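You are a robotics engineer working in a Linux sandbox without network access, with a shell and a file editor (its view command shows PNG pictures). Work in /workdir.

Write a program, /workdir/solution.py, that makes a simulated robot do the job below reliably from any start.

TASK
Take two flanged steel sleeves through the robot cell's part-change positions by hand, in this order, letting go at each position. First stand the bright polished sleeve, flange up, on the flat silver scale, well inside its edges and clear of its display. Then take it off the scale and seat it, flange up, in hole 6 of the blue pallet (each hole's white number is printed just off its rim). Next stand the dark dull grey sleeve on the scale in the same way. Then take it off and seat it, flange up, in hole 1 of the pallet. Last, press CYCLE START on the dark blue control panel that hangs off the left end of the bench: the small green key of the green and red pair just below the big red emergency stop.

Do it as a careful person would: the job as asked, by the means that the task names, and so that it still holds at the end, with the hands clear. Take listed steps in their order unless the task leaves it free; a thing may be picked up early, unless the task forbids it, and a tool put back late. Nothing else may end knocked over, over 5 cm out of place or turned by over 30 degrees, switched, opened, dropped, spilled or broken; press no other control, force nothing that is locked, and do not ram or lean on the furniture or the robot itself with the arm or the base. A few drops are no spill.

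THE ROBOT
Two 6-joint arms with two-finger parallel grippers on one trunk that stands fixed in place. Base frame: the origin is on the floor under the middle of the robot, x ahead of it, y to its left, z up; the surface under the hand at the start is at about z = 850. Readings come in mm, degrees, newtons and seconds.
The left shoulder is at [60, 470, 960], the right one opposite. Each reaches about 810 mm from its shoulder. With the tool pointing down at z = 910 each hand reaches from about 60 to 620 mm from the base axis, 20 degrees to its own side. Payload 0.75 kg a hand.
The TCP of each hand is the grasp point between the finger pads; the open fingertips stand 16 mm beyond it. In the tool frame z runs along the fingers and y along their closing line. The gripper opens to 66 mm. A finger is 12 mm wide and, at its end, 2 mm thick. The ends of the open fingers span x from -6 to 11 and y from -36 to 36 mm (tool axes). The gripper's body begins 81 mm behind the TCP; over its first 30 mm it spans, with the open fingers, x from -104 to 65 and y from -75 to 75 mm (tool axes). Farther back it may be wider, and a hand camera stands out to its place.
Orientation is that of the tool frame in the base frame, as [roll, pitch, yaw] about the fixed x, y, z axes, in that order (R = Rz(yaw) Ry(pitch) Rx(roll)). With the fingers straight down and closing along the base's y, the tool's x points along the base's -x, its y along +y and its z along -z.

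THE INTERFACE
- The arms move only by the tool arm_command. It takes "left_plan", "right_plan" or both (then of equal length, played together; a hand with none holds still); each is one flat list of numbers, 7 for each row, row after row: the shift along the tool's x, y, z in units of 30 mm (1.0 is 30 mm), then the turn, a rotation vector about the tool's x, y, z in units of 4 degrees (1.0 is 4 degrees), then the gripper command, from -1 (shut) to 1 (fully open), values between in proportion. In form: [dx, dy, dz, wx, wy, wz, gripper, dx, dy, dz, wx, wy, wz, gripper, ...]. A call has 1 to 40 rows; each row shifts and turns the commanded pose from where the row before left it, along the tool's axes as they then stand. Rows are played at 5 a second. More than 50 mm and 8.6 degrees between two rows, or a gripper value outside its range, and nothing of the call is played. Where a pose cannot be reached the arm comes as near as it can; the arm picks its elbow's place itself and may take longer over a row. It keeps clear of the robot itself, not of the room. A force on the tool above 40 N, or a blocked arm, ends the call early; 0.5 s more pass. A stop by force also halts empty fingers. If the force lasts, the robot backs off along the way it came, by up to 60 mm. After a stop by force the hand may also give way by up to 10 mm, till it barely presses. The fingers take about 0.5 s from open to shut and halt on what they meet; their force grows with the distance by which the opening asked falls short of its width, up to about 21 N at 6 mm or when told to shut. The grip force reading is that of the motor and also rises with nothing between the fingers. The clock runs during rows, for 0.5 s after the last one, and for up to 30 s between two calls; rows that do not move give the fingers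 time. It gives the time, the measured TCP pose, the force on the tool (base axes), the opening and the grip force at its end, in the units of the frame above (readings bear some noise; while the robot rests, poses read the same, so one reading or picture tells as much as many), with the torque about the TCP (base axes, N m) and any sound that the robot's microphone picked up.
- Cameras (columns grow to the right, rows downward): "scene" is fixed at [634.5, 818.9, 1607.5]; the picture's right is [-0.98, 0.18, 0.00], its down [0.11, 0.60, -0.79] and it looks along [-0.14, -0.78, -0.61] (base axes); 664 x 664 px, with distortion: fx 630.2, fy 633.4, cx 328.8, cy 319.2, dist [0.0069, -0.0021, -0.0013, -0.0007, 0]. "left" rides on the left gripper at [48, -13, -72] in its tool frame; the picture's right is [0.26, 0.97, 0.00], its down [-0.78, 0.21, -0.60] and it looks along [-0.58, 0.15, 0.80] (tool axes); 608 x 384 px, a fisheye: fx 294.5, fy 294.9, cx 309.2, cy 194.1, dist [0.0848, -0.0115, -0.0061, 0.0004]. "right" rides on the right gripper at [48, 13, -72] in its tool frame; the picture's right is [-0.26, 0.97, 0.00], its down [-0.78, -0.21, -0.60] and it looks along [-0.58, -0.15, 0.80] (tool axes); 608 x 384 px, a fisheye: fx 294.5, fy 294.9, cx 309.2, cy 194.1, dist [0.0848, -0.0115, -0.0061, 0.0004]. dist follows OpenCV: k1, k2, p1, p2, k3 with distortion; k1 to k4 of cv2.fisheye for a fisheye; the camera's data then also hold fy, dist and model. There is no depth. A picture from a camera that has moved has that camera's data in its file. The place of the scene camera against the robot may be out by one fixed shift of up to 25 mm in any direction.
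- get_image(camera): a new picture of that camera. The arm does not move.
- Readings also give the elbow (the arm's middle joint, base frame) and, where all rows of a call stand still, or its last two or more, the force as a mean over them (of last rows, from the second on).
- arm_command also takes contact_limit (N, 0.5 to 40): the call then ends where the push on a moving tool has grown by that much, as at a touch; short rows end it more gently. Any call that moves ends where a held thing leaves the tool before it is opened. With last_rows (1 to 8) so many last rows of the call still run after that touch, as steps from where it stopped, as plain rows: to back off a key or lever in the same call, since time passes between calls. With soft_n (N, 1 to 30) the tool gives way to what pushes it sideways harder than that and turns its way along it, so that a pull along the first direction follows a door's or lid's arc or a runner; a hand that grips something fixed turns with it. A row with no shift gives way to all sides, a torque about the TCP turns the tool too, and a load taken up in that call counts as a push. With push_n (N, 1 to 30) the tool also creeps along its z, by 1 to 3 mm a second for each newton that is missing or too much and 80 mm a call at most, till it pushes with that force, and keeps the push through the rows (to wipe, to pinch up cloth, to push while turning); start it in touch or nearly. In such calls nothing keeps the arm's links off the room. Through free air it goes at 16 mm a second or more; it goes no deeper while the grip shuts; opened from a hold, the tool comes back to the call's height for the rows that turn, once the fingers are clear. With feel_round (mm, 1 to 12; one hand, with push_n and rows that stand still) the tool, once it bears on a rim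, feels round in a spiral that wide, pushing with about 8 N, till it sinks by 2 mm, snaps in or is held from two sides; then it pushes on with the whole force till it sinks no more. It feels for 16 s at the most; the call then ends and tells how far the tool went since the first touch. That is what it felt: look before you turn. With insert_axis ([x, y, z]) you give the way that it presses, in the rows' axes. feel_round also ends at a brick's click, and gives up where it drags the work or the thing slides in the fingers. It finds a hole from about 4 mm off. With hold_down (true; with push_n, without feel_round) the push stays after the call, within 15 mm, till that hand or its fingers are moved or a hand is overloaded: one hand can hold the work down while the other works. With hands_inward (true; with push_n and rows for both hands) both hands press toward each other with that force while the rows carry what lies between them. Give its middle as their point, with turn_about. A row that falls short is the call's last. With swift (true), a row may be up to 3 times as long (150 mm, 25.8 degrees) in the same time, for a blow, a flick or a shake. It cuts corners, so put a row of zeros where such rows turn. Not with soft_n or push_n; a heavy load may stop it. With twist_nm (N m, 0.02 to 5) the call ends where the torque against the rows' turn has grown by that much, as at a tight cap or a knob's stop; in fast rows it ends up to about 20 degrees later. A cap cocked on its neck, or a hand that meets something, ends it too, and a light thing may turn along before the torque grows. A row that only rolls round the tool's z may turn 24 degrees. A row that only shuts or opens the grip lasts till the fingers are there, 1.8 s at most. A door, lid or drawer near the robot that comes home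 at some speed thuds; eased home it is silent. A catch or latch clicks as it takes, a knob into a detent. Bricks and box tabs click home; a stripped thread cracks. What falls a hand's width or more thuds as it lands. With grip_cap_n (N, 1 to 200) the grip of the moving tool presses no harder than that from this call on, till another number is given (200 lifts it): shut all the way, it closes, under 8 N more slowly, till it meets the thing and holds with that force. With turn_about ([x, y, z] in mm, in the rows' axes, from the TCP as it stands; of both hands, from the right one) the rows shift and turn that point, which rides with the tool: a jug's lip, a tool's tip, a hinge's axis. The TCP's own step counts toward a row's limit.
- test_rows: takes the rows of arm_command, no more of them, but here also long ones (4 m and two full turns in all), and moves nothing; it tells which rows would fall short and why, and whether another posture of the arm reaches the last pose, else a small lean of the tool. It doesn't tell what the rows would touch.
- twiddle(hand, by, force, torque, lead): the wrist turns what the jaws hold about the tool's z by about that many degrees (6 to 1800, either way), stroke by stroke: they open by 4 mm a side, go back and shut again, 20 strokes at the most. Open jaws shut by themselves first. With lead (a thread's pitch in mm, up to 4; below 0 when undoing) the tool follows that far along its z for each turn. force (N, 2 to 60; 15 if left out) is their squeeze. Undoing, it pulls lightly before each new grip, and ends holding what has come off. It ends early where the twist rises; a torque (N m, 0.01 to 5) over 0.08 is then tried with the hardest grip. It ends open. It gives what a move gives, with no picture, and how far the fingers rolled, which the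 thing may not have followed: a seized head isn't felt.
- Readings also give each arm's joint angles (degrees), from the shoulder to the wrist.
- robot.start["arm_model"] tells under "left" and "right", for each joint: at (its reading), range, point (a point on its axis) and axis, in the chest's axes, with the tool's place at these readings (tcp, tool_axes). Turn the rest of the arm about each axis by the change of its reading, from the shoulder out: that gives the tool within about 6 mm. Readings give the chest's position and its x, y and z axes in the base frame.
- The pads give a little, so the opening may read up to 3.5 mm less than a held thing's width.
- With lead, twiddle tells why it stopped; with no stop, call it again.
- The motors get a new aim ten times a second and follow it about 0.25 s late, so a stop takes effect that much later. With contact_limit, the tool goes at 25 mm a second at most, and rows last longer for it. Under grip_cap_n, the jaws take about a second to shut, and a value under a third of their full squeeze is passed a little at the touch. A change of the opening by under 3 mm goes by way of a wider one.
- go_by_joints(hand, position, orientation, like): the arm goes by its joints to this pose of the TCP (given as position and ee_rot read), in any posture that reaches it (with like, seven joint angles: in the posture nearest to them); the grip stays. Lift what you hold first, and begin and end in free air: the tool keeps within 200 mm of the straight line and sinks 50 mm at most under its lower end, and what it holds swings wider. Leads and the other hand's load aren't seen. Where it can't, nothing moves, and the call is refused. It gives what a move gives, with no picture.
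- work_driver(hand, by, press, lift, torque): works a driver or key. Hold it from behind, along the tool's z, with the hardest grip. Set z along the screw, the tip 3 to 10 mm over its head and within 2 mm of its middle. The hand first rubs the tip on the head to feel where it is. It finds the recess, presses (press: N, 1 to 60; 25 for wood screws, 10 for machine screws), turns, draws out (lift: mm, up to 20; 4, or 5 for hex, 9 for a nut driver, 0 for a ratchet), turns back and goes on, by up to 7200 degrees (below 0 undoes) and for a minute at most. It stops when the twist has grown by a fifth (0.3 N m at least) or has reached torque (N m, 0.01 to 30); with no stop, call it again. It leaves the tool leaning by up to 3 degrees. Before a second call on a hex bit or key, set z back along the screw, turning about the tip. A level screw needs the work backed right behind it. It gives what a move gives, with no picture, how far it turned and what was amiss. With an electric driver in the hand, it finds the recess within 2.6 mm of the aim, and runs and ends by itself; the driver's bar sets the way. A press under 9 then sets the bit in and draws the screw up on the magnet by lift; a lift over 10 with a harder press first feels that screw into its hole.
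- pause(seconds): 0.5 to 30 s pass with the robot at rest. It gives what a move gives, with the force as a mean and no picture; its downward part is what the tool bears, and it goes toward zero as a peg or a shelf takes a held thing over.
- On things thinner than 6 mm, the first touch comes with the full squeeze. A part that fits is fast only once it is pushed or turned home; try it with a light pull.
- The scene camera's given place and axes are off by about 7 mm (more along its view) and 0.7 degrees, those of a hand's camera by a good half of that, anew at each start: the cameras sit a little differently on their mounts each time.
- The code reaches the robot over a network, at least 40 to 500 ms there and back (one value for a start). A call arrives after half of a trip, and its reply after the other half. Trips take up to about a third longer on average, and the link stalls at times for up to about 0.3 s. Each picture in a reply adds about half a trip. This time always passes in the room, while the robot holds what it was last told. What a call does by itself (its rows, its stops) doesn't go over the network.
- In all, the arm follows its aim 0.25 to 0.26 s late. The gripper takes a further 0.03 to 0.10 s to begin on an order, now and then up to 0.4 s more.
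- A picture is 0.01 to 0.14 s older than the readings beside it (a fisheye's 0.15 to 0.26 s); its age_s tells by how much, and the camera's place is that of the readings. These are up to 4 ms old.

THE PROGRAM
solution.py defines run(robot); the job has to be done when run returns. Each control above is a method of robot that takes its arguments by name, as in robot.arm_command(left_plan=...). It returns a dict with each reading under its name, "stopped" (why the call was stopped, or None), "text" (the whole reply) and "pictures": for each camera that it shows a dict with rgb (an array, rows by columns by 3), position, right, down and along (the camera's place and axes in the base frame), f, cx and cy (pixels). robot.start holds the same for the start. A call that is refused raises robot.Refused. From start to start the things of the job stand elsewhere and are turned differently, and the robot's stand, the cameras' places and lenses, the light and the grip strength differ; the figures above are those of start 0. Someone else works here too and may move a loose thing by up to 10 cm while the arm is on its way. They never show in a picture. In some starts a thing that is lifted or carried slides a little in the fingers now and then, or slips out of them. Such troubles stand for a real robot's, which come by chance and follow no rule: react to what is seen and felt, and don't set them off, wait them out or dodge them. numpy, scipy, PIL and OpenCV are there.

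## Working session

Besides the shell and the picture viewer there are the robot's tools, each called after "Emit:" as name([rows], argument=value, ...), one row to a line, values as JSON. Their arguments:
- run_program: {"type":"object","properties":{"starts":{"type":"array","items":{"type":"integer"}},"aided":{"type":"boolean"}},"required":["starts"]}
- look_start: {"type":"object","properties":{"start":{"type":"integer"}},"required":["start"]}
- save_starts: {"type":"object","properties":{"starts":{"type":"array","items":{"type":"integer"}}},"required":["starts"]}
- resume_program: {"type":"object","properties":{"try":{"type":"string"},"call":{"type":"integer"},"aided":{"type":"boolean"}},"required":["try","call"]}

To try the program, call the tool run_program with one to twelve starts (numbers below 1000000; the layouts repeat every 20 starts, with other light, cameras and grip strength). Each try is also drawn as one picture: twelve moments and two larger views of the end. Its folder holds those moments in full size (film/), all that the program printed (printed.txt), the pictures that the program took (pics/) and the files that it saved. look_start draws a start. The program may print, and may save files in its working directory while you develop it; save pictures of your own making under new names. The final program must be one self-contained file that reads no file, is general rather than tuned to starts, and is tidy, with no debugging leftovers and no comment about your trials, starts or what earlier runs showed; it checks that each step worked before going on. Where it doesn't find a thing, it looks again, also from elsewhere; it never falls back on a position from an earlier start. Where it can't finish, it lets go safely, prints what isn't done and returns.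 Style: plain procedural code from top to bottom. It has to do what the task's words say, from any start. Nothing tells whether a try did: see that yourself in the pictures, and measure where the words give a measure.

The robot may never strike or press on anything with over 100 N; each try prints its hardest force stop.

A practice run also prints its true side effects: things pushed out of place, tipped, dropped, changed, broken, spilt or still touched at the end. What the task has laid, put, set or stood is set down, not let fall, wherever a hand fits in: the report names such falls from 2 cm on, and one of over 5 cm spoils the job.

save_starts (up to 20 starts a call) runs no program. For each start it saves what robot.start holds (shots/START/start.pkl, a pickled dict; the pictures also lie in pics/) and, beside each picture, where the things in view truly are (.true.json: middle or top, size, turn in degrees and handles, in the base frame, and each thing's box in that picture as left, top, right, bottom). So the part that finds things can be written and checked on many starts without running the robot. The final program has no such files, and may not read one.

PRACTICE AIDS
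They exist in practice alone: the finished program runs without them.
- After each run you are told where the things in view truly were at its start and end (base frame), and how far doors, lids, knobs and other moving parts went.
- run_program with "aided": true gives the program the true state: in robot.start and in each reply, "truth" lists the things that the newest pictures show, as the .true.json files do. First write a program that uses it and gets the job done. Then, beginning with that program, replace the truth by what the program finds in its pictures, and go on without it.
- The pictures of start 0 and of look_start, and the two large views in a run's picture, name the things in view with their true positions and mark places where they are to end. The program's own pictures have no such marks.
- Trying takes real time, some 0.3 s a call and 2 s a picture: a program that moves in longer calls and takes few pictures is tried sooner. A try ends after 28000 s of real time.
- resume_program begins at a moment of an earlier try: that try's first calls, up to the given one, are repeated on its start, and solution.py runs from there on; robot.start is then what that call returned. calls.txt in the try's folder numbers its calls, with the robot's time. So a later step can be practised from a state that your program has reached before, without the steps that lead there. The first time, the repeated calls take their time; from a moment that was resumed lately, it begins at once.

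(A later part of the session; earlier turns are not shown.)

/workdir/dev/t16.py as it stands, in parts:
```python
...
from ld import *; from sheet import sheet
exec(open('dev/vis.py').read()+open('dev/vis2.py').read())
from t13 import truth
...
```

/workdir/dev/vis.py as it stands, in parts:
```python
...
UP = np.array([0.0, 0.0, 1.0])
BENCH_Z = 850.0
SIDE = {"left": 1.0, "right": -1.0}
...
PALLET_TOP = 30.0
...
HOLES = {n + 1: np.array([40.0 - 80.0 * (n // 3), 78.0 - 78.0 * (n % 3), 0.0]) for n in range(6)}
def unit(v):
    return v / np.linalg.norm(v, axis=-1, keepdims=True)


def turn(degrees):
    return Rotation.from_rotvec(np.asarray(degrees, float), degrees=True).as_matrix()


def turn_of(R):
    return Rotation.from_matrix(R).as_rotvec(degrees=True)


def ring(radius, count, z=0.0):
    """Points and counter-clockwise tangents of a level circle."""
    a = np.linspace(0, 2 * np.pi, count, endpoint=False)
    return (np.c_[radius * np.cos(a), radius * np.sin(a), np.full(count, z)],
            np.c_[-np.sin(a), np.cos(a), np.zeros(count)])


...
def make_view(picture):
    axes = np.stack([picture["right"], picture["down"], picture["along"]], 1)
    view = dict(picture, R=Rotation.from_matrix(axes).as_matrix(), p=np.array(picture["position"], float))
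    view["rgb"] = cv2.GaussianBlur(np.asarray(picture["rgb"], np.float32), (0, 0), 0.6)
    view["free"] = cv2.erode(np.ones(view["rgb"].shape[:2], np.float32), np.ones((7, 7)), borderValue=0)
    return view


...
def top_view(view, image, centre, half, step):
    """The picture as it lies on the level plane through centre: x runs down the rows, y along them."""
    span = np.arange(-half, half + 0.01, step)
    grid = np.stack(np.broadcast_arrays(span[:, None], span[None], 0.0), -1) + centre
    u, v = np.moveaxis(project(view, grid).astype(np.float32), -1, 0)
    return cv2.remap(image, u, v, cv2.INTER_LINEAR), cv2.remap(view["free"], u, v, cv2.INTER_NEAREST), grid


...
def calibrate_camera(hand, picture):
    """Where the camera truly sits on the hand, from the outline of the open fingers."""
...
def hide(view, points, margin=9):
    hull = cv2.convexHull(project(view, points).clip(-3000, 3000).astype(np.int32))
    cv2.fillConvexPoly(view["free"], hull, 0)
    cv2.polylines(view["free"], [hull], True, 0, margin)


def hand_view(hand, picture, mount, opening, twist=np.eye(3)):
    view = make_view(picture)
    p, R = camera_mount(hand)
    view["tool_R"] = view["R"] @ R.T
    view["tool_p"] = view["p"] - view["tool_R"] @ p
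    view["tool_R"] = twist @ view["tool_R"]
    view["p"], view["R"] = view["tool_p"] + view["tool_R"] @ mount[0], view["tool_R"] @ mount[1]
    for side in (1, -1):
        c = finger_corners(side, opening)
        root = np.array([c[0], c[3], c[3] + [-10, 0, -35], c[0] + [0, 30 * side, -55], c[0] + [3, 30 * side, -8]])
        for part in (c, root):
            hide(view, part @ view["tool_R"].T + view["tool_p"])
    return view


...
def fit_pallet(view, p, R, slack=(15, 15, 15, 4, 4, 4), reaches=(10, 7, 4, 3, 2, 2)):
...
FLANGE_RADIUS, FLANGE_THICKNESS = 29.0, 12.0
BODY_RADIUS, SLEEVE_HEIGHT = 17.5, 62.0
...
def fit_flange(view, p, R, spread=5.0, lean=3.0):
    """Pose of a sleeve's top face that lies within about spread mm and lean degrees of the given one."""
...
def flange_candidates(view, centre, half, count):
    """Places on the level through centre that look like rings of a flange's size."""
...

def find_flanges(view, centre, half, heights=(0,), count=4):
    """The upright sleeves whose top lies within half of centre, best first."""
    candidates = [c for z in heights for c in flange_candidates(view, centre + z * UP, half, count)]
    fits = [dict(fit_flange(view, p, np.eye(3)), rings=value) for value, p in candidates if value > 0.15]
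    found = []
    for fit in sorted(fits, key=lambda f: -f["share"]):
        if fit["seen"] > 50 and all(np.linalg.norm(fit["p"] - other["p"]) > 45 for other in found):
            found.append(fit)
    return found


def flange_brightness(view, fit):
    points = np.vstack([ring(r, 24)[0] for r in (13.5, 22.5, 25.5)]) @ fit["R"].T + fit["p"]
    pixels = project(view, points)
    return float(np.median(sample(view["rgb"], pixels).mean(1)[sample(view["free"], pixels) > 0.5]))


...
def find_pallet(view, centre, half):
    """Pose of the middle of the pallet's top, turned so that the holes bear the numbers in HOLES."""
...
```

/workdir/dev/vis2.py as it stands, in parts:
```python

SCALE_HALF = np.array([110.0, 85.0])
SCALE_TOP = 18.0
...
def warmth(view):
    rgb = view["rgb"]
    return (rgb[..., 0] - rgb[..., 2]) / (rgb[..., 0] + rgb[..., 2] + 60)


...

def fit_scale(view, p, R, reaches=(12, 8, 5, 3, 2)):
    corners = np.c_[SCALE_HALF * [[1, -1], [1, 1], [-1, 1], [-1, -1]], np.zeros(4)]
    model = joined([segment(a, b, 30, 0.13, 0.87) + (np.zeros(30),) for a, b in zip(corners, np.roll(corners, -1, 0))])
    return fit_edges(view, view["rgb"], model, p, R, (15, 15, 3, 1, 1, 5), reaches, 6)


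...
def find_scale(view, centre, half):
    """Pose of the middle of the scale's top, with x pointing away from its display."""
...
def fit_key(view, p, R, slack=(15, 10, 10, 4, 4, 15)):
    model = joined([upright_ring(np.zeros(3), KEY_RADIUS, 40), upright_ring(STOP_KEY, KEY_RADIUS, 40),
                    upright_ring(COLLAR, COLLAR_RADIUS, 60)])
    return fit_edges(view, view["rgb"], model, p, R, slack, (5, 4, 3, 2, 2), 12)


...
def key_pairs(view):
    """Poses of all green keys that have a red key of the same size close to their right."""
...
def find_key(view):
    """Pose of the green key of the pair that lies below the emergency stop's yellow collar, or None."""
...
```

View /workdir/dev/z.png

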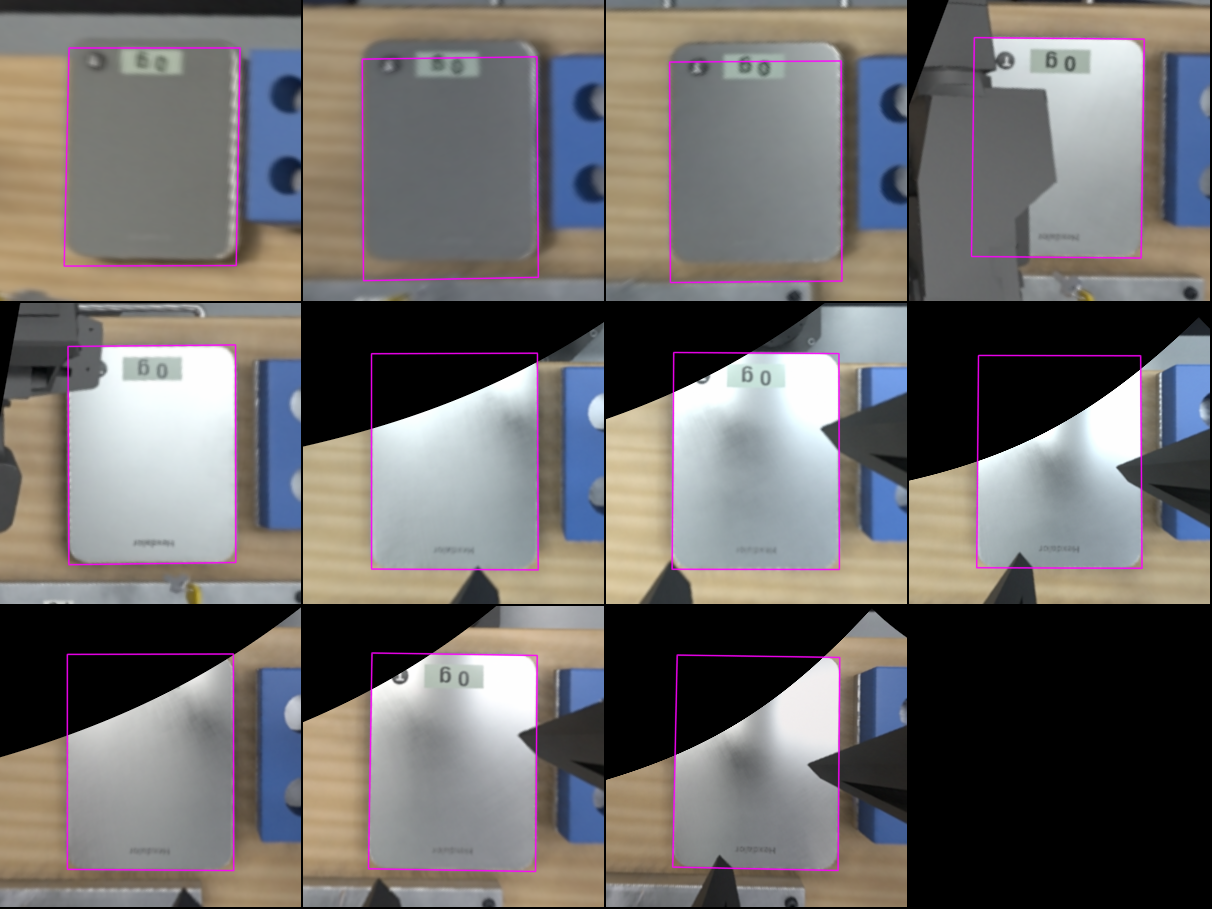

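```bash
cd /workdir && python3 - <<'E'
s=open('dev/vis2.py').read()
s=s.replace("SCALE_HALF = np.array([110.0, 85.0])","SCALE_HALF = np.array([108.0, 83.2])")
s=s.replace("def fit_scale(view, p, R, reaches=(12, 8, 5, 3, 2)):\n","def fit_scale(view, p, R):\n    pixels_per_mm = view[\"f\"] / np.linalg.norm(p - view[\"p\"])\n    reaches = [max(2.0, mm * pixels_per_mm) for mm in (7, 5, 3, 2, 1)]\n")
open('dev/vis2.py','w').write(s)
s=open('dev/vis.py').read()
s=s.replace('''def hand_view(hand, picture, mount, opening, twist=np.eye(3)):''','''def hand_view(hand, picture, mount, opening, twist=np.eye(3), shift=0.0):''')
s=s.replace('''view["tool_p"] = view["p"] - view["tool_R"] @ p\n''','''view["tool_p"] = view["p"] - view["tool_R"] @ p + shift\n''')
open('dev/vis.py','w').write(s)
E
cat > dev/mot.py <<'E'


WRIST_TO_TCP = 200.0
ARM_LIMIT, EASY_REACH = 603.5, 592.0
GRASP_POINT = np.array([3.0, 0.0, 2.0])
LEVEL = np.array([1.0, 1.0, 0.0])


class Unfinished(Exception):
    pass


def tool_axes(heading, tilt):
    """The fingers lean from straight down by tilt toward heading, and close on a level line."""
    return turn([0, 0, heading]) @ turn([0, -tilt, 0]) @ np.diag([-1.0, 1.0, -1.0])


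def heading_of(v):
    return np.degrees(np.arctan2(v[1], v[0]))


def righting(axis):
    """The smallest turn that makes axis point up."""
    normal = np.cross(axis, UP)
    return turn(np.degrees(np.arctan2(np.linalg.norm(normal), axis[2])) * unit(normal + 1e-12))


def take_readings(arm, reply):
    hand = arm["hand"]
    arm["p"] = np.array(reply[hand + "_position"], float) + arm["shift"]
    arm["R"] = arm["twist"] @ Rotation.from_euler("xyz", reply[hand + "_ee_rot"], degrees=True).as_matrix()
    arm["opening"] = reply[hand + "_grip_width"]
    arm["force"] = np.array(reply[hand + "_wrist_force"], float)


def make_arm(robot, hand):
    """twist and shift turn the motors' readings into the pose that the camera shows; aim is the commanded pose."""
    start = robot.start
    arm = dict(robot=robot, hand=hand, twist=np.eye(3), shift=np.zeros(3), grip=1.0, held=None, parked=True,
               shoulder=np.add(start["arm_model"][hand]["point"][1], start["chest position"]))
    take_readings(arm, start)
    arm["aim_p"], arm["aim_R"] = arm["p"], arm["R"]
    arm["mount"] = calibrate_camera(hand, start["pictures"][hand])
    return arm


def wrist_of(arm, p, motor_R):
    return p - WRIST_TO_TCP * motor_R[:, 2] - arm["shoulder"]


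def within_reach(arm, p, motor_R):
    """The nearest place to p, at its height, that leaves the elbow a little bent."""
    wrist = wrist_of(arm, p, motor_R)
    excess = np.hypot(*wrist[:2]) - np.sqrt(max(ARM_LIMIT ** 2 - wrist[2] ** 2, 1.0))
    return p - max(excess, 0.0) * unit(wrist * LEVEL)


def facing(arm, p, R):
    """R turned about the vertical so that the wrist need not bend sideways to hold it at p."""
    outward = unit((p - arm["shoulder"]) * LEVEL)
    sideways = arm["twist"] @ np.cross(UP, outward)
    R = turn((heading_of(sideways) - heading_of(R[:, 1])) * UP) @ R
    lean, off = R[:, 2] @ outward, R[:, 2] @ sideways
    return turn(-np.degrees(off * lean / (lean ** 2 + 0.03)) * UP) @ R


def leaning(arm, p, tilt):
    return facing(arm, p, tool_axes(0, tilt))


def tilt_to_reach(arm, p):
    """How far the fingers have to lean outward for the tool to get to p."""
    tilts = np.arange(0.0, 76.0)
    wrist = wrist_of(arm, p, np.zeros((3, 3)))
    outward = unit(wrist * LEVEL)
    fingers = np.outer(np.sin(np.radians(tilts)), outward) - np.outer(np.cos(np.radians(tilts)), UP)
    reached = np.linalg.norm(wrist - WRIST_TO_TCP * fingers @ arm["twist"], axis=1) < EASY_REACH
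    return tilts[reached.argmax()] if reached.any() else np.inf


def steer(arm, poses, speed, still=1, **options):
    """Leads the commanded pose through the poses, at most speed mm a row. Tells what stopped it, if anything."""
    rows, p, R = [], arm["aim_p"], arm["aim_R"]
    for goal_p, goal_R in poses:
        from_p, from_R, swing = p, R, turn_of(R.T @ goal_R)
        count = int(np.ceil(1.3 * max(np.linalg.norm(goal_p - p) / speed, np.linalg.norm(swing) / min(5, speed / 3), 0.1)))
        for t in np.linspace(0, 1, count + 1)[1:]:
            t -= 0.6 * np.sin(2 * np.pi * t) / (2 * np.pi)
            next_R = from_R @ turn(t * swing)
            next_p = within_reach(arm, from_p + t * (goal_p - from_p), next_R)
            rows.append([*(R.T @ (next_p - p) / 30), *(turn_of(R.T @ next_R) / 4), arm["grip"]])
            p, R = next_p, next_R
    rows += [[0, 0, 0, 0, 0, 0, arm["grip"]]] * still
    for first in range(0, len(rows), 40):
        plan = [float(value) for row in rows[first:first + 40] for value in row]
        reply = arm["robot"].arm_command(**{arm["hand"] + "_plan": plan}, **options)
        take_readings(arm, reply)
        arm["text"] = reply["text"]  # DBG
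        if reply["stopped"]:
            dbg("STOPPED", reply["stopped"], reply["text"][:300])  # DBG
            arm["aim_p"], arm["aim_R"] = arm["p"], arm["twist"].T @ arm["R"]
            return reply["stopped"]
    arm["aim_p"], arm["aim_R"] = p, R
    return None


def travel(arm, poses, speed=25.0):
    """A move through free air; the aim lies above the poses by as much as the arm sags."""
    arm["parked"] = False
    return steer(arm, [(p + 9 * UP, arm["twist"].T @ R) for p, R in poses], speed)


def nudge(arm, shift, swing=(0, 0, 0), speed=6.0, **options):
    goal_R = arm["twist"].T @ turn(swing) @ arm["twist"] @ arm["aim_R"]
    return steer(arm, [(arm["aim_p"] + shift, goal_R)], speed, **options)


def settle(arm, p, R, level=0.8, height=1.5, angle=0.8, tries=8):
    """Corrects the aim till the readings are at the pose. Tells whether they got there."""
    for attempt in range(tries + 1):
        shift, swing = p - arm["p"], turn_of(R @ arm["R"].T)
        if np.hypot(*shift[:2]) < level and abs(shift[2]) < height and np.linalg.norm(swing) < angle:
            dbg("   settled", attempt, shift, "lag", arm["p"] - arm["aim_p"])  # DBG
            return True
        if attempt == tries or nudge(arm, shift, swing):
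            dbg("   NOT settled", shift, swing, "lag", arm["p"] - arm["aim_p"])  # DBG
            return False


def go_over(arm, p, R):
    """Takes the empty hand to a pose, crossing the bench high enough to pass over what stands on it."""
    height = max(p[2], BENCH_Z + 150)
    rise = [(arm["p"] * LEVEL + height * UP, arm["R"])] if arm["p"][2] < height - 20 else []
    if np.linalg.norm((p - arm["p"]) * LEVEL) < 60:
        return travel(arm, [(p, R)])
    return travel(arm, rise + [(p * LEVEL + height * UP, R), (p, R)])


def park(arm):
    if not arm["parked"]:
        go_over(arm, arm["shoulder"] + [240, 0, 190], tool_axes(0, 0))
        arm["parked"] = True


def set_grip(arm, value):
    arm["grip"] = value
    return steer(arm, [], 1.0, still=3)


def look(arm):
    hand = arm["hand"]
    picture = arm["robot"].get_image(camera=hand)["pictures"][hand]
    dbg_look(arm)  # DBG
    return hand_view(hand, picture, arm["mount"], arm["opening"], arm["twist"], arm["shift"])


def look_at(arm, p, distance, tilt=10.0):
    """A picture with p between the fingers, about distance mm beyond them."""
    for tilt in np.arange(tilt, 60, 5):
        R = leaning(arm, p, tilt)
        place = p - R @ [-0.15 * distance, 0, distance]
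        if tilt_to_reach(arm, place) <= tilt:
            break
    go_over(arm, place, R)
    return look(arm)


def correct_twist(arm, view, correction, fits):
    """Turns the arm's idea of its tool, and with it the view and what was found in it."""
    arm["twist"], arm["R"] = correction @ arm["twist"], correction @ arm["R"]
    view["tool_R"] = correction @ view["tool_R"]
    for pose in [view] + fits:
        pose["p"], pose["R"] = view["tool_p"] + correction @ (pose["p"] - view["tool_p"]), correction @ pose["R"]


def correct_shift(arm, shift):
    for key in ("shift", "p", "aim_p", "shoulder"):
        arm[key] = arm[key] + shift
E
cat > dev/dbg.py <<'E'


np.set_printoptions(suppress=True, precision=1, linewidth=200)  # DBG
LOG = []  # DBG
def dbg(*a):  # DBG
    LOG.append(" ".join("%.2f" % x if isinstance(x, (float, np.floating)) else str(x) for x in a))  # DBG
    open("log.txt", "w").write("\n".join(LOG) + "\n")  # DBG
LOOKS = []  # DBG
def dbg_look(arm):  # DBG
    import pickle  # DBG
    LOOKS.append({k: arm[k] for k in ("hand", "mount", "opening", "twist", "shift", "held")})  # DBG
    pickle.dump(LOOKS, open("looks.pkl", "wb"))  # DBG
    dbg("  [look %d %s]" % (len(LOOKS) - 1, arm["hand"]))  # DBG
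def fs(f):  # DBG
    return "None" if f is None else "%s %s sh %.2f n %d" % (f["p"], turn_of(f["R"]), f["share"], f["seen"]) + "".join(" %s %.3f" % (k, f[k]) for k in ("rings", "match", "display", "shine") if k in f)  # DBG
E
cat > dev/job.py <<'E'


WORK_CENTRE = np.array([420.0, 0.0, BENCH_Z])
PAN_CENTRE, PAN_ROOM, PAN_LIMIT = np.array([18.0, 0.0, 0.0]), np.array([30.0, 33.0]), np.array([39.0, 42.0])
HOLE_DEPTH = 22.0
LEAST_TILT = 15.0
MOST_TILT = {"bench": 56.0, "scale": 42.0, "hole": 42.0}


def scene_view(cell):
    view = make_view(cell["robot"].get_image(camera="scene")["pictures"]["scene"])
    view["p"] = view["p"] + cell["scene_shift"]
    return view


def levelled(fit):
    return dict(p=fit["p"], R=righting(fit["R"][:, 2]) @ fit["R"])


def well_seen(fit, share, count):
    return fit is not None and fit["share"] > share and fit["share"] * fit["seen"] > count


def bench_height(cell):
    return cell["pallet"]["p"][2] - PALLET_TOP


def use(cell, hand):
    """The arm that is to work next; the other one gets out of its way."""
    for arm in cell["arms"].values():
        if arm["hand"] != hand:
            park(arm)
    return cell["arms"][hand]


def look_for_pallet(arm, guess):
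    for offset in ((0, 0, 0), (0, 90, 0), (0, -90, 0), (100, 0, 0), (-80, 0, 0)):
        view = look_at(arm, guess + offset, 190)
        fit = find_pallet(view, guess + offset, 120)
        dbg("pallet", arm["hand"], fs(fit))  # DBG
        if well_seen(fit, 0.7, 110) and fit["R"][2, 2] > 0.98:
            return view, fit
    raise Unfinished("the pallet was not found")


def survey_pallet(cell):
    """Finds the pallet and brings the scene camera and both hands into one frame by it."""
    from_scene = find_pallet(scene_view(cell), WORK_CENTRE + PALLET_TOP * UP, 250)
    dbg("pallet scene", fs(from_scene))  # DBG
    pallet = levelled(from_scene) if well_seen(from_scene, 0.55, 120) else None
    for hand in ("right", "left"):
        arm = use(cell, hand)
        view, fit = look_for_pallet(arm, WORK_CENTRE + PALLET_TOP * UP if pallet is None else pallet["p"])
        if pallet is None or np.linalg.norm(turn_of(pallet["R"] @ fit["R"].T)) > 10:
            pallet = levelled(fit)
        correct_twist(arm, view, pallet["R"] @ fit["R"].T, [fit])
        if hand == "right":
            pallet["p"] = fit["p"]
            cell["pallet"] = pallet
            if well_seen(from_scene, 0.55, 120):
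                cell["scene_shift"] = cell["scene_shift"] + fit["p"] - from_scene["p"]
            survey_scale(cell)
        else:
            correct_shift(arm, pallet["p"] - fit["p"])
        dbg("twist", hand, turn_of(arm["twist"]), "shift", arm["shift"])  # DBG


def survey_scale(cell):
    level = WORK_CENTRE * LEVEL + (bench_height(cell) + SCALE_TOP) * UP
    guess = find_scale(cell["overview"], level, 350)["p"]
    arm = use(cell, "right")
    for place in (guess, guess + [-50, 0, 0], level + [-50, -200, 0], level + [-50, -350, 0], level):
        fit = find_scale(look_at(arm, place, 250, 0.0), place, 150)
        dbg("scale", fs(fit))  # DBG
        if well_seen(fit, 0.7, 55) and fit["match"] > 0.45 and fit["display"] > 0.012:
            cell["scale"] = levelled(fit)
            return
    raise Unfinished("the scale was not found")


def sleeves_in(cell, view, centre, half, count):
    """The upright sleeves that a view shows, each with its brightness against that of the bench."""
    centre = centre * LEVEL + (bench_height(cell) + SLEEVE_HEIGHT) * UP
    image, free, _ = top_view(view, view["rgb"], centre - SLEEVE_HEIGHT * UP, 250, 5.0)
    wood = image[(free > 0.5) & (image[..., 0] > 1.25 * image[..., 2])]
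    found = find_flanges(view, centre, half, (0, SCALE_TOP), count)
    for fit in found:
        fit["shine"] = np.log(flange_brightness(view, fit) / (np.median(wood.mean(1)) if len(wood) else 128.0))
        dbg("   flange", fs(fit))  # DBG
    return found


def survey_sleeves(cell):
    """Finds both sleeves and tells the polished from the dull one."""
    arm = use(cell, "left")
    from_scene = sleeves_in(cell, cell["overview"], WORK_CENTRE, 330, 4)
    places = [fit["p"] for fit in from_scene]
    places += [WORK_CENTRE + [x, y, SLEEVE_HEIGHT] for x, y in ((130, 120), (130, -30), (-40, 120), (-40, -100))]
    found = []
    for place in places:
        if len(found) < 2 and all(np.linalg.norm(place - fit["p"]) > 45 for fit in found):
            for fit in sleeves_in(cell, look_at(arm, place, 160), place, 130, 3):
                if all(np.linalg.norm(fit["p"] - other["p"]) > 45 for other in found):
                    found.append(fit)
    if len(found) < 2:
        raise Unfinished("a sleeve was not found standing")
    found = sorted(found, key=lambda fit: -fit["rings"])[:2]
    contrast = found[0]["shine"] - found[1]["shine"]
    twins = [[other for other in from_scene if np.linalg.norm(other["p"] - fit["p"]) < 45] for fit in found]
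    if all(twins):
        contrast += twins[0][0]["shine"] - twins[1][0]["shine"]
    dbg("contrast", contrast)  # DBG
    polished, dull = found if contrast > 0 else found[::-1]
    cell["sleeves"] = {"polished": polished["p"], "dull": dull["p"]}


def survey(cell):
    for arm in cell["arms"].values():
        park(arm)
    cell["overview"] = scene_view(cell)
    before = cell["scene_shift"]
    survey_pallet(cell)
    cell["overview"]["p"] = cell["overview"]["p"] + cell["scene_shift"] - before
    survey_sleeves(cell)


def seat_of(cell, hole):
    """Where the top of a sleeve is when it sits in this hole."""
    return cell["pallet"]["p"] + cell["pallet"]["R"] @ HOLES[hole] + (SLEEVE_HEIGHT - HOLE_DEPTH) * UP


def place_of(cell, top):
    """Where a sleeve with this top stands: a hole's number, "scale" or "bench"."""
    for hole in HOLES:
        off = top - seat_of(cell, hole)
        if np.hypot(*off[:2]) < 10 and abs(off[2]) < 7:
            return hole
    off = (top - cell["scale"]["p"]) @ cell["scale"]["R"] - PAN_CENTRE
    return "scale" if (np.abs(off[:2]) < PAN_LIMIT).all() and abs(off[2] - SLEEVE_HEIGHT) < 9 else "bench"


def grasp_pose(top, R):
    return top - FLANGE_THICKNESS / 2 * UP - R @ GRASP_POINT


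def tilt_at(arm, top, place):
    """The tilt that the arm needs to work on a sleeve at top, with room above it."""
    return max(LEAST_TILT, tilt_to_reach(arm, top + (38 if place in HOLES else 4) * UP))


def spots_at(cell, place):
    """Where the top of a sleeve may come to be at a place, each with the cost of choosing it."""
    if place in HOLES:
        return [(seat_of(cell, place), 0.0)]
    if place == "scale":
        offsets = np.mgrid[-1:1.1:0.5, -1:1.1:0.5].reshape(2, -1).T * PAN_ROOM
        return [(cell["scale"]["p"] + cell["scale"]["R"] @ (PAN_CENTRE + [*offset, SLEEVE_HEIGHT]),
                 0.15 * np.linalg.norm(offset)) for offset in offsets]
    return [(top, 25.0) for top in bare_spots(cell)]


def bare_spots(cell):
    """Tops for a sleeve on parts of the bench that are bare wood."""
    view = cell["overview"]
    image, free, grid = top_view(view, warmth(view), WORK_CENTRE * LEVEL + bench_height(cell) * UP, 250, 5.0)
    wood = (np.abs(image - np.percentile(image[free > 0.5], 85)) < 0.1) & (free > 0.5)
    room = 5.0 * cv2.distanceTransform(cv2.medianBlur(wood.astype(np.uint8), 3), cv2.DIST_L2, 5)
    tops = grid[::3, ::3][room[::3, ::3] > 45] + SLEEVE_HEIGHT * UP
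    return [top for top in tops if all(np.linalg.norm(top - other) > 90 for other in cell["sleeves"].values())]


def strain(arm, start, start_place, end, end_place):
    """The tilt for a move, and how awkward the move is."""
    tilt = max(tilt_at(arm, start, start_place), tilt_at(arm, end, end_place))
    kinds = ["hole" if place in HOLES else place for place in (start_place, end_place)]
    if tilt > min(MOST_TILT[kind] for kind in kinds):
        return tilt, np.inf
    return tilt, max(tilt, 25) + (10 if "bench" in kinds and arm["hand"] == "right" else 0)


def plan_move(cell, name, goal, after):
    """Arm, tilt, place and spot of the next move toward goal: straight there, or to the bench for the other arm."""
    top = cell["sleeves"][name]
    here = place_of(cell, top)
    best = (np.inf,)
    for place, onward in ((goal, after), ("bench", goal)):
        onward_spots = spots_at(cell, onward) if onward else []
        for spot, cost in spots_at(cell, place):
            if onward:
                cost += min(strain(arm, spot, place, end, onward)[1] + extra
                            for arm in cell["arms"].values() for end, extra in onward_spots[::3])
            for arm in cell["arms"].values():
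                tilt, awkward = strain(arm, top, here, spot, place)
                if cost + awkward < best[0]:
                    best = (cost + awkward, arm["hand"], tilt, place, spot)
        if best[0] < np.inf:
            dbg("PLAN", name, top, here, "->", *best)  # DBG
            return best[1:]
    raise Unfinished(f"the {name} sleeve cannot be reached")


def sight_sleeve(arm, top, spread):
    """Looks at a standing sleeve, which also shows the arm where up is. Gives its top, or None."""
    view = look(arm)
    fit = fit_flange(view, top, np.eye(3), spread)
    dbg("   sight", fs(fit), "off", fit["p"] - top)  # DBG
    if not well_seen(fit, 0.6, 100) or fit["R"][2, 2] < np.cos(np.radians(7)):
        return None
    correct_twist(arm, view, righting(fit["R"][:, 2]), [fit])
    return fit["p"]


def holding(arm):
    return abs(arm["opening"] - 2 * FLANGE_RADIUS + 1.5) < 3.5


def sight_held(arm, view):
    """Updates the pose of the held sleeve in the tool's frame. Tells whether it was seen."""
    p, R = view["tool_p"] + view["tool_R"] @ arm["held"][0], view["tool_R"] @ arm["held"][1]
    for spread, lean in ((4, 3), (12, 8)):
        fit = fit_flange(view, p, R, spread, lean)
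        dbg("   held", fs(fit), "tool", view["tool_R"].T @ (fit["p"] - view["tool_p"]))  # DBG
        if well_seen(fit, 0.65, 80):
            arm["held"] = view["tool_R"].T @ (fit["p"] - view["tool_p"]), view["tool_R"].T @ fit["R"]
            return True
    return False


def back_off(arm):
    nudge(arm, 22 * UP - 12 * arm["R"][:, 2])
    nudge(arm, 25 * UP - 50 * arm["R"][:, 2], speed=15.0)


def grasp(cell, arm, name, tilt):
    """Closes the fingers on a sleeve's flange. Tells whether it is held."""
    top = cell["sleeves"][name]
    R = leaning(arm, top, tilt)
    go_over(arm, grasp_pose(top, R) - 70 * R[:, 2] + 35 * UP, R)
    top = sight_sleeve(arm, top, 22)
    for back, rise in ((38, 0.5 * max(tilt - 35, 0)), (0, 0)):
        if top is None:
            return False
        R = leaning(arm, top, tilt)
        arrived = settle(arm, grasp_pose(top, R) - back * R[:, 2] + rise * UP, R, 1.0 + back / 40, 1.5 + back / 12)
        if back:
            top = sight_sleeve(arm, top, 6)
    cell["sleeves"][name] = top
    off = (grasp_pose(top, R) - arm["p"]) @ R
    dbg("grasp off", off, arrived)  # DBG
    if np.linalg.norm(off) < 4:
        arm["held"] = (top - arm["p"]) @ arm["R"], arm["R"].T
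        set_grip(arm, -1.0)
        dbg("opening", arm["opening"])  # DBG
        if holding(arm):
            return True
    let_go(arm)
    return False


def let_go(arm):
    arm["held"] = None
    set_grip(arm, 1.0)
    back_off(arm)


def lift(arm, height):
    """Raises the tool straight up by height, in steps that keep it over the same spot."""
    goal = arm["p"] + height * UP
    for _ in range(20):
        shift = goal - arm["p"]
        dbg("    lift", shift, "lag", arm["p"] - arm["aim_p"], arm["force"], arm["opening"])  # DBG
        if shift[2] < 3 or not holding(arm) or nudge(arm, 0.8 * shift * LEVEL + 8 * UP):
            break


def lower(arm, goal):
    """Lowers the held sleeve straight down till it bears on something. Tells how far above goal the tool is then."""
    for _ in range(40):
        shift = goal - arm["p"]
        dbg("    lower", shift, "lag", arm["p"] - arm["aim_p"], arm["force"], arm["opening"])  # DBG
        if arm["p"][2] - arm["aim_p"][2] > 5 or shift[2] > 12:
            break
        if nudge(arm, 0.6 * shift * LEVEL - 4 * UP):
            break
    return arm["p"][2] - goal[2]


def carrying_pose(arm, top):
    """The pose of the tool that holds the sleeve upright with its top at top."""
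    R = facing(arm, top, righting(arm["R"] @ arm["held"][1][:, 2]) @ arm["R"])
    return top - R @ arm["held"][0], R


def carry(cell, arm, name, spot):
    """Lifts the sleeve over what lies on its way and takes it to above spot."""
    start = cell["sleeves"][name]
    highest = cell["pallet"]["p"][2]
    for other in (top for key, top in cell["sleeves"].items() if key != name):
        way = np.linspace(start, spot, 30) - other
        if np.hypot(way[:, 0], way[:, 1]).min() < 80:
            highest = max(highest, other[2])
    height = highest + 18 + SLEEVE_HEIGHT
    lift(arm, height - start[2])
    if holding(arm):
        p, R = carrying_pose(arm, spot * LEVEL + height * UP)
        steer(arm, [(p + (arm["aim_p"][2] - arm["p"][2]) * UP, arm["twist"].T @ R)], 16.0)
    dbg("carried", arm["p"], "lag", arm["p"] - arm["aim_p"], arm["opening"])  # DBG


def hide_sleeve(view, p, R):
    for radius, depths in ((FLANGE_RADIUS, (0, FLANGE_THICKNESS)), (BODY_RADIUS, (0, SLEEVE_HEIGHT))):
        hide(view, np.vstack([ring(radius + 0.5, 24, -depth)[0] for depth in depths]) @ R.T + p, 5)


def sight_place(cell, arm, name, place, spot):
    """Looks at the held sleeve and at the place below it. Gives the spot as it now shows, or None."""
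    view = look(arm)
    if not sight_held(arm, view):
        return None
    if place == "bench":
        return spot
    hide_sleeve(view, view["tool_p"] + view["tool_R"] @ arm["held"][0], view["tool_R"] @ arm["held"][1])
    for other in (top for key, top in cell["sleeves"].items() if key != name):
        hide_sleeve(view, other, np.eye(3))
    thing = cell["scale" if place == "scale" else "pallet"]
    if place == "scale":
        fit = fit_scale(view, thing["p"], thing["R"])
    else:
        fit = fit_pallet(view, thing["p"], thing["R"], (8, 8, 5, 2, 2, 2), (14, 10, 7, 4, 3, 2, 2))
    dbg("   place", place, fs(fit), "off", fit["p"] - thing["p"])  # DBG
    if not well_seen(fit, 0.6, 25):
        return None
    if place != "scale":
        correct_twist(arm, view, righting(fit["R"][:, 2]), [fit])
    spot = fit["p"] + fit["R"] @ ((spot - thing["p"]) @ thing["R"])
    thing.update(levelled(fit))
    return spot


def set_down(cell, arm, name, place, spot):
    """Stands or seats the held sleeve at spot. Tells whether it has got there."""
    depth = HOLE_DEPTH if place in HOLES else 0.0
    for _ in range(4):
        for gap in (20, 9) if depth else (12,):
            spot = sight_place(cell, arm, name, place, spot) if holding(arm) else None
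            if spot is None:
                return False
            settle(arm, *carrying_pose(arm, spot + (depth + gap) * UP), 0.7 if depth else 2.0, 4.0)
        if depth:
            spot = sight_place(cell, arm, name, place, spot)
            if spot is None:
                return False
            settle(arm, *carrying_pose(arm, spot + (depth + 7) * UP), 0.6, 4.0)
        short = lower(arm, carrying_pose(arm, spot)[0])
        dbg("short", short)  # DBG
        if short < 7:
            cell["sleeves"][name] = spot
            return True
        lift(arm, depth + 18 - short)
    return False


def move_sleeve(cell, name, goal, after):
    """One move of a sleeve toward goal. Tells whether it ended where it was meant to."""
    hand, tilt, place, spot = plan_move(cell, name, goal, after)
    arm = use(cell, hand)
    if not grasp(cell, arm, name, tilt):
        return False
    carry(cell, arm, name, spot)
    if not set_down(cell, arm, name, place, spot):
        raise Unfinished("set down failed")
    nudge(arm, 4 * UP)
    let_go(arm)
    top = sight_sleeve(arm, cell["sleeves"][name], 8)
    if top is None:
        return False
    cell["sleeves"][name] = top
    dbg("NOW", name, top, place_of(cell, top))  # DBG
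    return place_of(cell, top) == place


def bring(cell, name, goal, after=None):
    for _ in range(7):
        if place_of(cell, cell["sleeves"][name]) == goal:
            return
        if not move_sleeve(cell, name, goal, after):
            survey(cell)
    raise Unfinished(f"the {name} sleeve did not get to its place")


FINGERTIP = np.array([4.0, 0.0, 15.5])


def look_for_key(arm):
    for side, height, heading in ((-40, 170, -12), (-130, 170, -25), (0, 170, 10), (-40, 270, -12), (-40, 90, -12)):
        go_over(arm, arm["shoulder"] + [430, side, height], tool_axes(heading, 78))
        key = find_key(look(arm))
        dbg("key", fs(key))  # DBG
        if well_seen(key, 0.7, 70):
            return key
    raise Unfinished("the CYCLE START key was not found")


def pressing_axes(arm, key):
    """Fingers square to the panel, or turned from that toward the arm's own line as far as the reach demands."""
    square = tool_axes(heading_of(key["R"][:, 0]), 90)
    line = key["p"] - arm["shoulder"]
    swing = turn_of(tool_axes(heading_of(line), 90 + np.degrees(np.arcsin(unit(line)[2]))) @ square.T)
    for part in np.linspace(0, 1, 11):
        R = turn(part * swing) @ square
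        if np.linalg.norm(wrist_of(arm, key["p"] - R @ FINGERTIP, arm["twist"].T @ R)) < EASY_REACH - 8:
            break
    return R


def press_cycle_start(cell):
    arm = use(cell, "left")
    key = look_for_key(arm)
    seen_from = arm["p"]
    arm["grip"] = -1.0
    for gap in (130, 60, 30):
        R = pressing_axes(arm, key)
        p = key["p"] - R @ (FINGERTIP + [0, 0, gap]) + 0.2 * gap * UP
        travel(arm, [(p, R)])
        settle(arm, p, R, 2.0, 4.0, 1.5, 4)
        view = look(arm)
        pairs = key_pairs(view)
        nearest = min(pairs, key=lambda pair: np.linalg.norm(pair[0] - key["p"]), default=(key["p"],))[0]
        fit = fit_key(view, nearest, key["R"], (10, 8, 8, 4, 4, 3))
        dbg("key", gap, fs(fit), "off", fit["p"] - key["p"])  # DBG
        if not well_seen(fit, 0.7, 45) or np.linalg.norm(fit["p"] - key["p"]) > 15 + 0.3 * gap:
            raise Unfinished("the CYCLE START key was lost from view")
        way = arm["p"] - seen_from
        if gap > 50:
            correct_twist(arm, view, turn(np.degrees(np.cross(fit["p"] - key["p"], way) / (way @ way) * -1)), [fit])
        key, seen_from = fit, arm["p"]
    R = pressing_axes(arm, key)
    touch = key["p"] - R @ FINGERTIP
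    settle(arm, touch - 10 * R[:, 2], R, 1.0, 2.0, 1.5)
    for _ in range(22):
        off = (touch - arm["p"]) @ R
        dbg("    press", off, "lag", (arm["p"] - arm["aim_p"]) @ R, arm["force"] @ R, [l for l in arm["text"].splitlines() if "sound" in l.lower() or "click" in l.lower()])  # DBG
        if arm["force"] @ R[:, 2] < -22 or off[2] < -10 or nudge(arm, R @ [0.7 * off[0], 0.7 * off[1], 1.5]):
            break
    dbg(arm["text"])  # DBG
    look(arm)
    nudge(arm, -45 * R[:, 2] + 10 * UP)
    look(arm)
    travel(arm, [(touch - 200 * R[:, 2], R)])


def run(robot):
    cell = dict(robot=robot, arms={hand: make_arm(robot, hand) for hand in SIDE}, scene_shift=np.zeros(3))
    try:
        survey(cell)
        for name, hole in (("polished", 6), ("dull", 1)):
            bring(cell, name, "scale", hole)
            bring(cell, name, hole)
        press_cycle_start(cell)
    except Unfinished as reason:
        print("Not done:", reason)
        return
    for arm in cell["arms"].values():
        park(arm)
E
python3 - <<'E'
s=open('/workdir/dev/vis.py').read()
a=s.index('def find_flanges('); b=s.index('def flange_brightness(')
s=s[:a]+'''def find_flanges(view, centre, half, heights, count):
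    """The upright sleeves whose top lies within half of centre, at about one of the heights above it."""
    candidates = [c for z in heights for c in flange_candidates(view, centre + z * UP, half, count)]
    found = []
    for rings, p in sorted(candidates, key=lambda c: -c[0]):
        if rings > 0.42 and all(np.linalg.norm(p - other["p"]) > 45 for other in found):
            fit = dict(fit_flange(view, p, np.eye(3), 8), rings=rings)
            if fit["seen"] > 100 and fit["share"] + rings > 1.15:
                found.append(fit)
    return found


'''+s[b:]
open('/workdir/dev/vis.py','w').write(s)
E
cat > dev/build.sh <<'E'
#!/bin/sh
# build.sh        -> solution.py with logging;  build.sh final -> without
cd /workdir
if [ "$1" = final ]; then cat dev/vis.py dev/vis2.py dev/mot.py dev/job.py | grep -v '# DBG$' > solution.py
else cat dev/vis.py dev/vis2.py dev/dbg.py dev/mot.py dev/job.py > solution.py; fi
python3 -m pyflakes solution.py 2>/dev/null; python3 -c "import ast;ast.parse(open('solution.py').read())"
E
chmod +x dev/build.sh; dev/build.sh; wc -l solution.py
```

```text
1131 solution.py
```

Emit:
run_program(starts=[0])

```text
start 0: the program ran to its end; ended at 287 s after 152 calls; force stops 1, the hardest at 40 N; side effects: raw is still touched; picture: runs/006_start0/film.png
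truly, at the start (base frame, mm): polished sleeve middle [483.0, 124.0, 881.0], turned -126.0 degrees; bench scale pan top [379.0, -190.0, 868.0], turned -90.0 degrees; pallet nest 6 top [311.0, -38.0, 858.0], turned -90.0 degrees; dull sleeve middle [627.0, 99.0, 881.0], turned -159.0 degrees; pallet nest 1 top [391.0, 118.0, 858.0], turned -90.0 degrees; cycle start key middle [830.0, 374.0, 1118.0], slid to -0.0 (shut 0.0, open 2.0); bench scale tare button middle [275.0, -245.0, 869.0], slid to -0.0 (shut 0.0, open 2.0); path clear button middle [590.0, -488.0, 916.0], slid to -0.0 (shut 0.0, open 4.0); path selector middle [605.0, -435.0, 919.0], turned to 40.0 degrees (shut 0.0, open 120.0); fixture key middle [537.0, -240.0, 941.0], turned -90.0 degrees; touch pad five middle [585.0, -340.0, 911.0], slid to -0.0 (shut 0.0, open 5.0); plain spare fixture key middle [521.0, -240.0, 909.0], turned to 0.0 degrees (shut 0.0, open 80.0); bench scale middle [361.0, -190.0, 859.0], turned -90.0 degrees
truly, at the end (base frame, mm): polished sleeve middle [311.0, -37.0, 889.0], turned -138.0 degrees; bench scale pan top [379.0, -190.0, 868.0], turned -90.0 degrees; pallet nest 6 top [311.0, -38.0, 858.0], turned -90.0 degrees; dull sleeve middle [546.0, 7.0, 899.0], turned -166.0 degrees; pallet nest 1 top [391.0, 118.0, 858.0], turned -90.0 degrees; cycle start key middle [830.0, 374.0, 1118.0], slid to -0.0 (shut 0.0, open 2.0); touch pad one middle [595.0, -140.0, 921.0], slid to -0.0 (shut 0.0, open 5.0); parts pallet middle [351.0, 40.0, 865.0], turned -90.0 degrees; sponge middle [740.0, 100.0, 866.0]; fixture key middle [537.0, -240.0, 941.0], turned -90.0 degrees; touch pad two middle [735.0, -150.0, 1021.0], slid to -0.0 (shut 0.0, open 5.0); touch pad three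 middle [635.0, -240.0, 961.0], slid to -0.0 (shut 0.0, open 5.0); bench scale middle [361.0, -190.0, 859.0], turned -90.0 degrees; left bench drawer middle [463.0, -233.0, 703.0], slid to 0.0 (shut 0.0, open 400.0); touch pad five middle [585.0, -340.0, 911.0], slid to -0.0 (shut 0.0, open 5.0); bench scale tare button middle [275.0, -245.0, 869.0], slid to -0.0 (shut 0.0, open 2.0)
truly, parts that move: cycle start key slides from 0 (shut) to 2 (open) mm: -0 at the start, -0 to -0 on the way, -0 at the end; bench scale tare button slides from 0 (shut) to 2 (open) mm: -0 at the start, -0 to -0 on the way, -0 at the end; path clear button slides from 0 (shut) to 4 (open) mm: -0 at the start, -0 to -0 on the way, -0 at the end; path selector turns from 0 (shut) to 120 (open) degrees: 40 at the start, 40 to 40 on the way, 40 at the end; touch pad five slides from 0 (shut) to 5 (open) mm: -0 at the start, -0 to -0 on the way, -0 at the end; plain spare fixture key turns from 0 (shut) to 80 (open) degrees: 0 at the start, 0 to 0 on the way, 0 at the end; touch pad one slides from 0 (shut) to 5 (open) mm: -0 at the start, -0 to -0 on the way, -0 at the end; touch pad three slides from 0 (shut) to 5 (open) mm: -0 at the start, -0 to -0 on the way, -0 at the end
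Not done: set down failed
```

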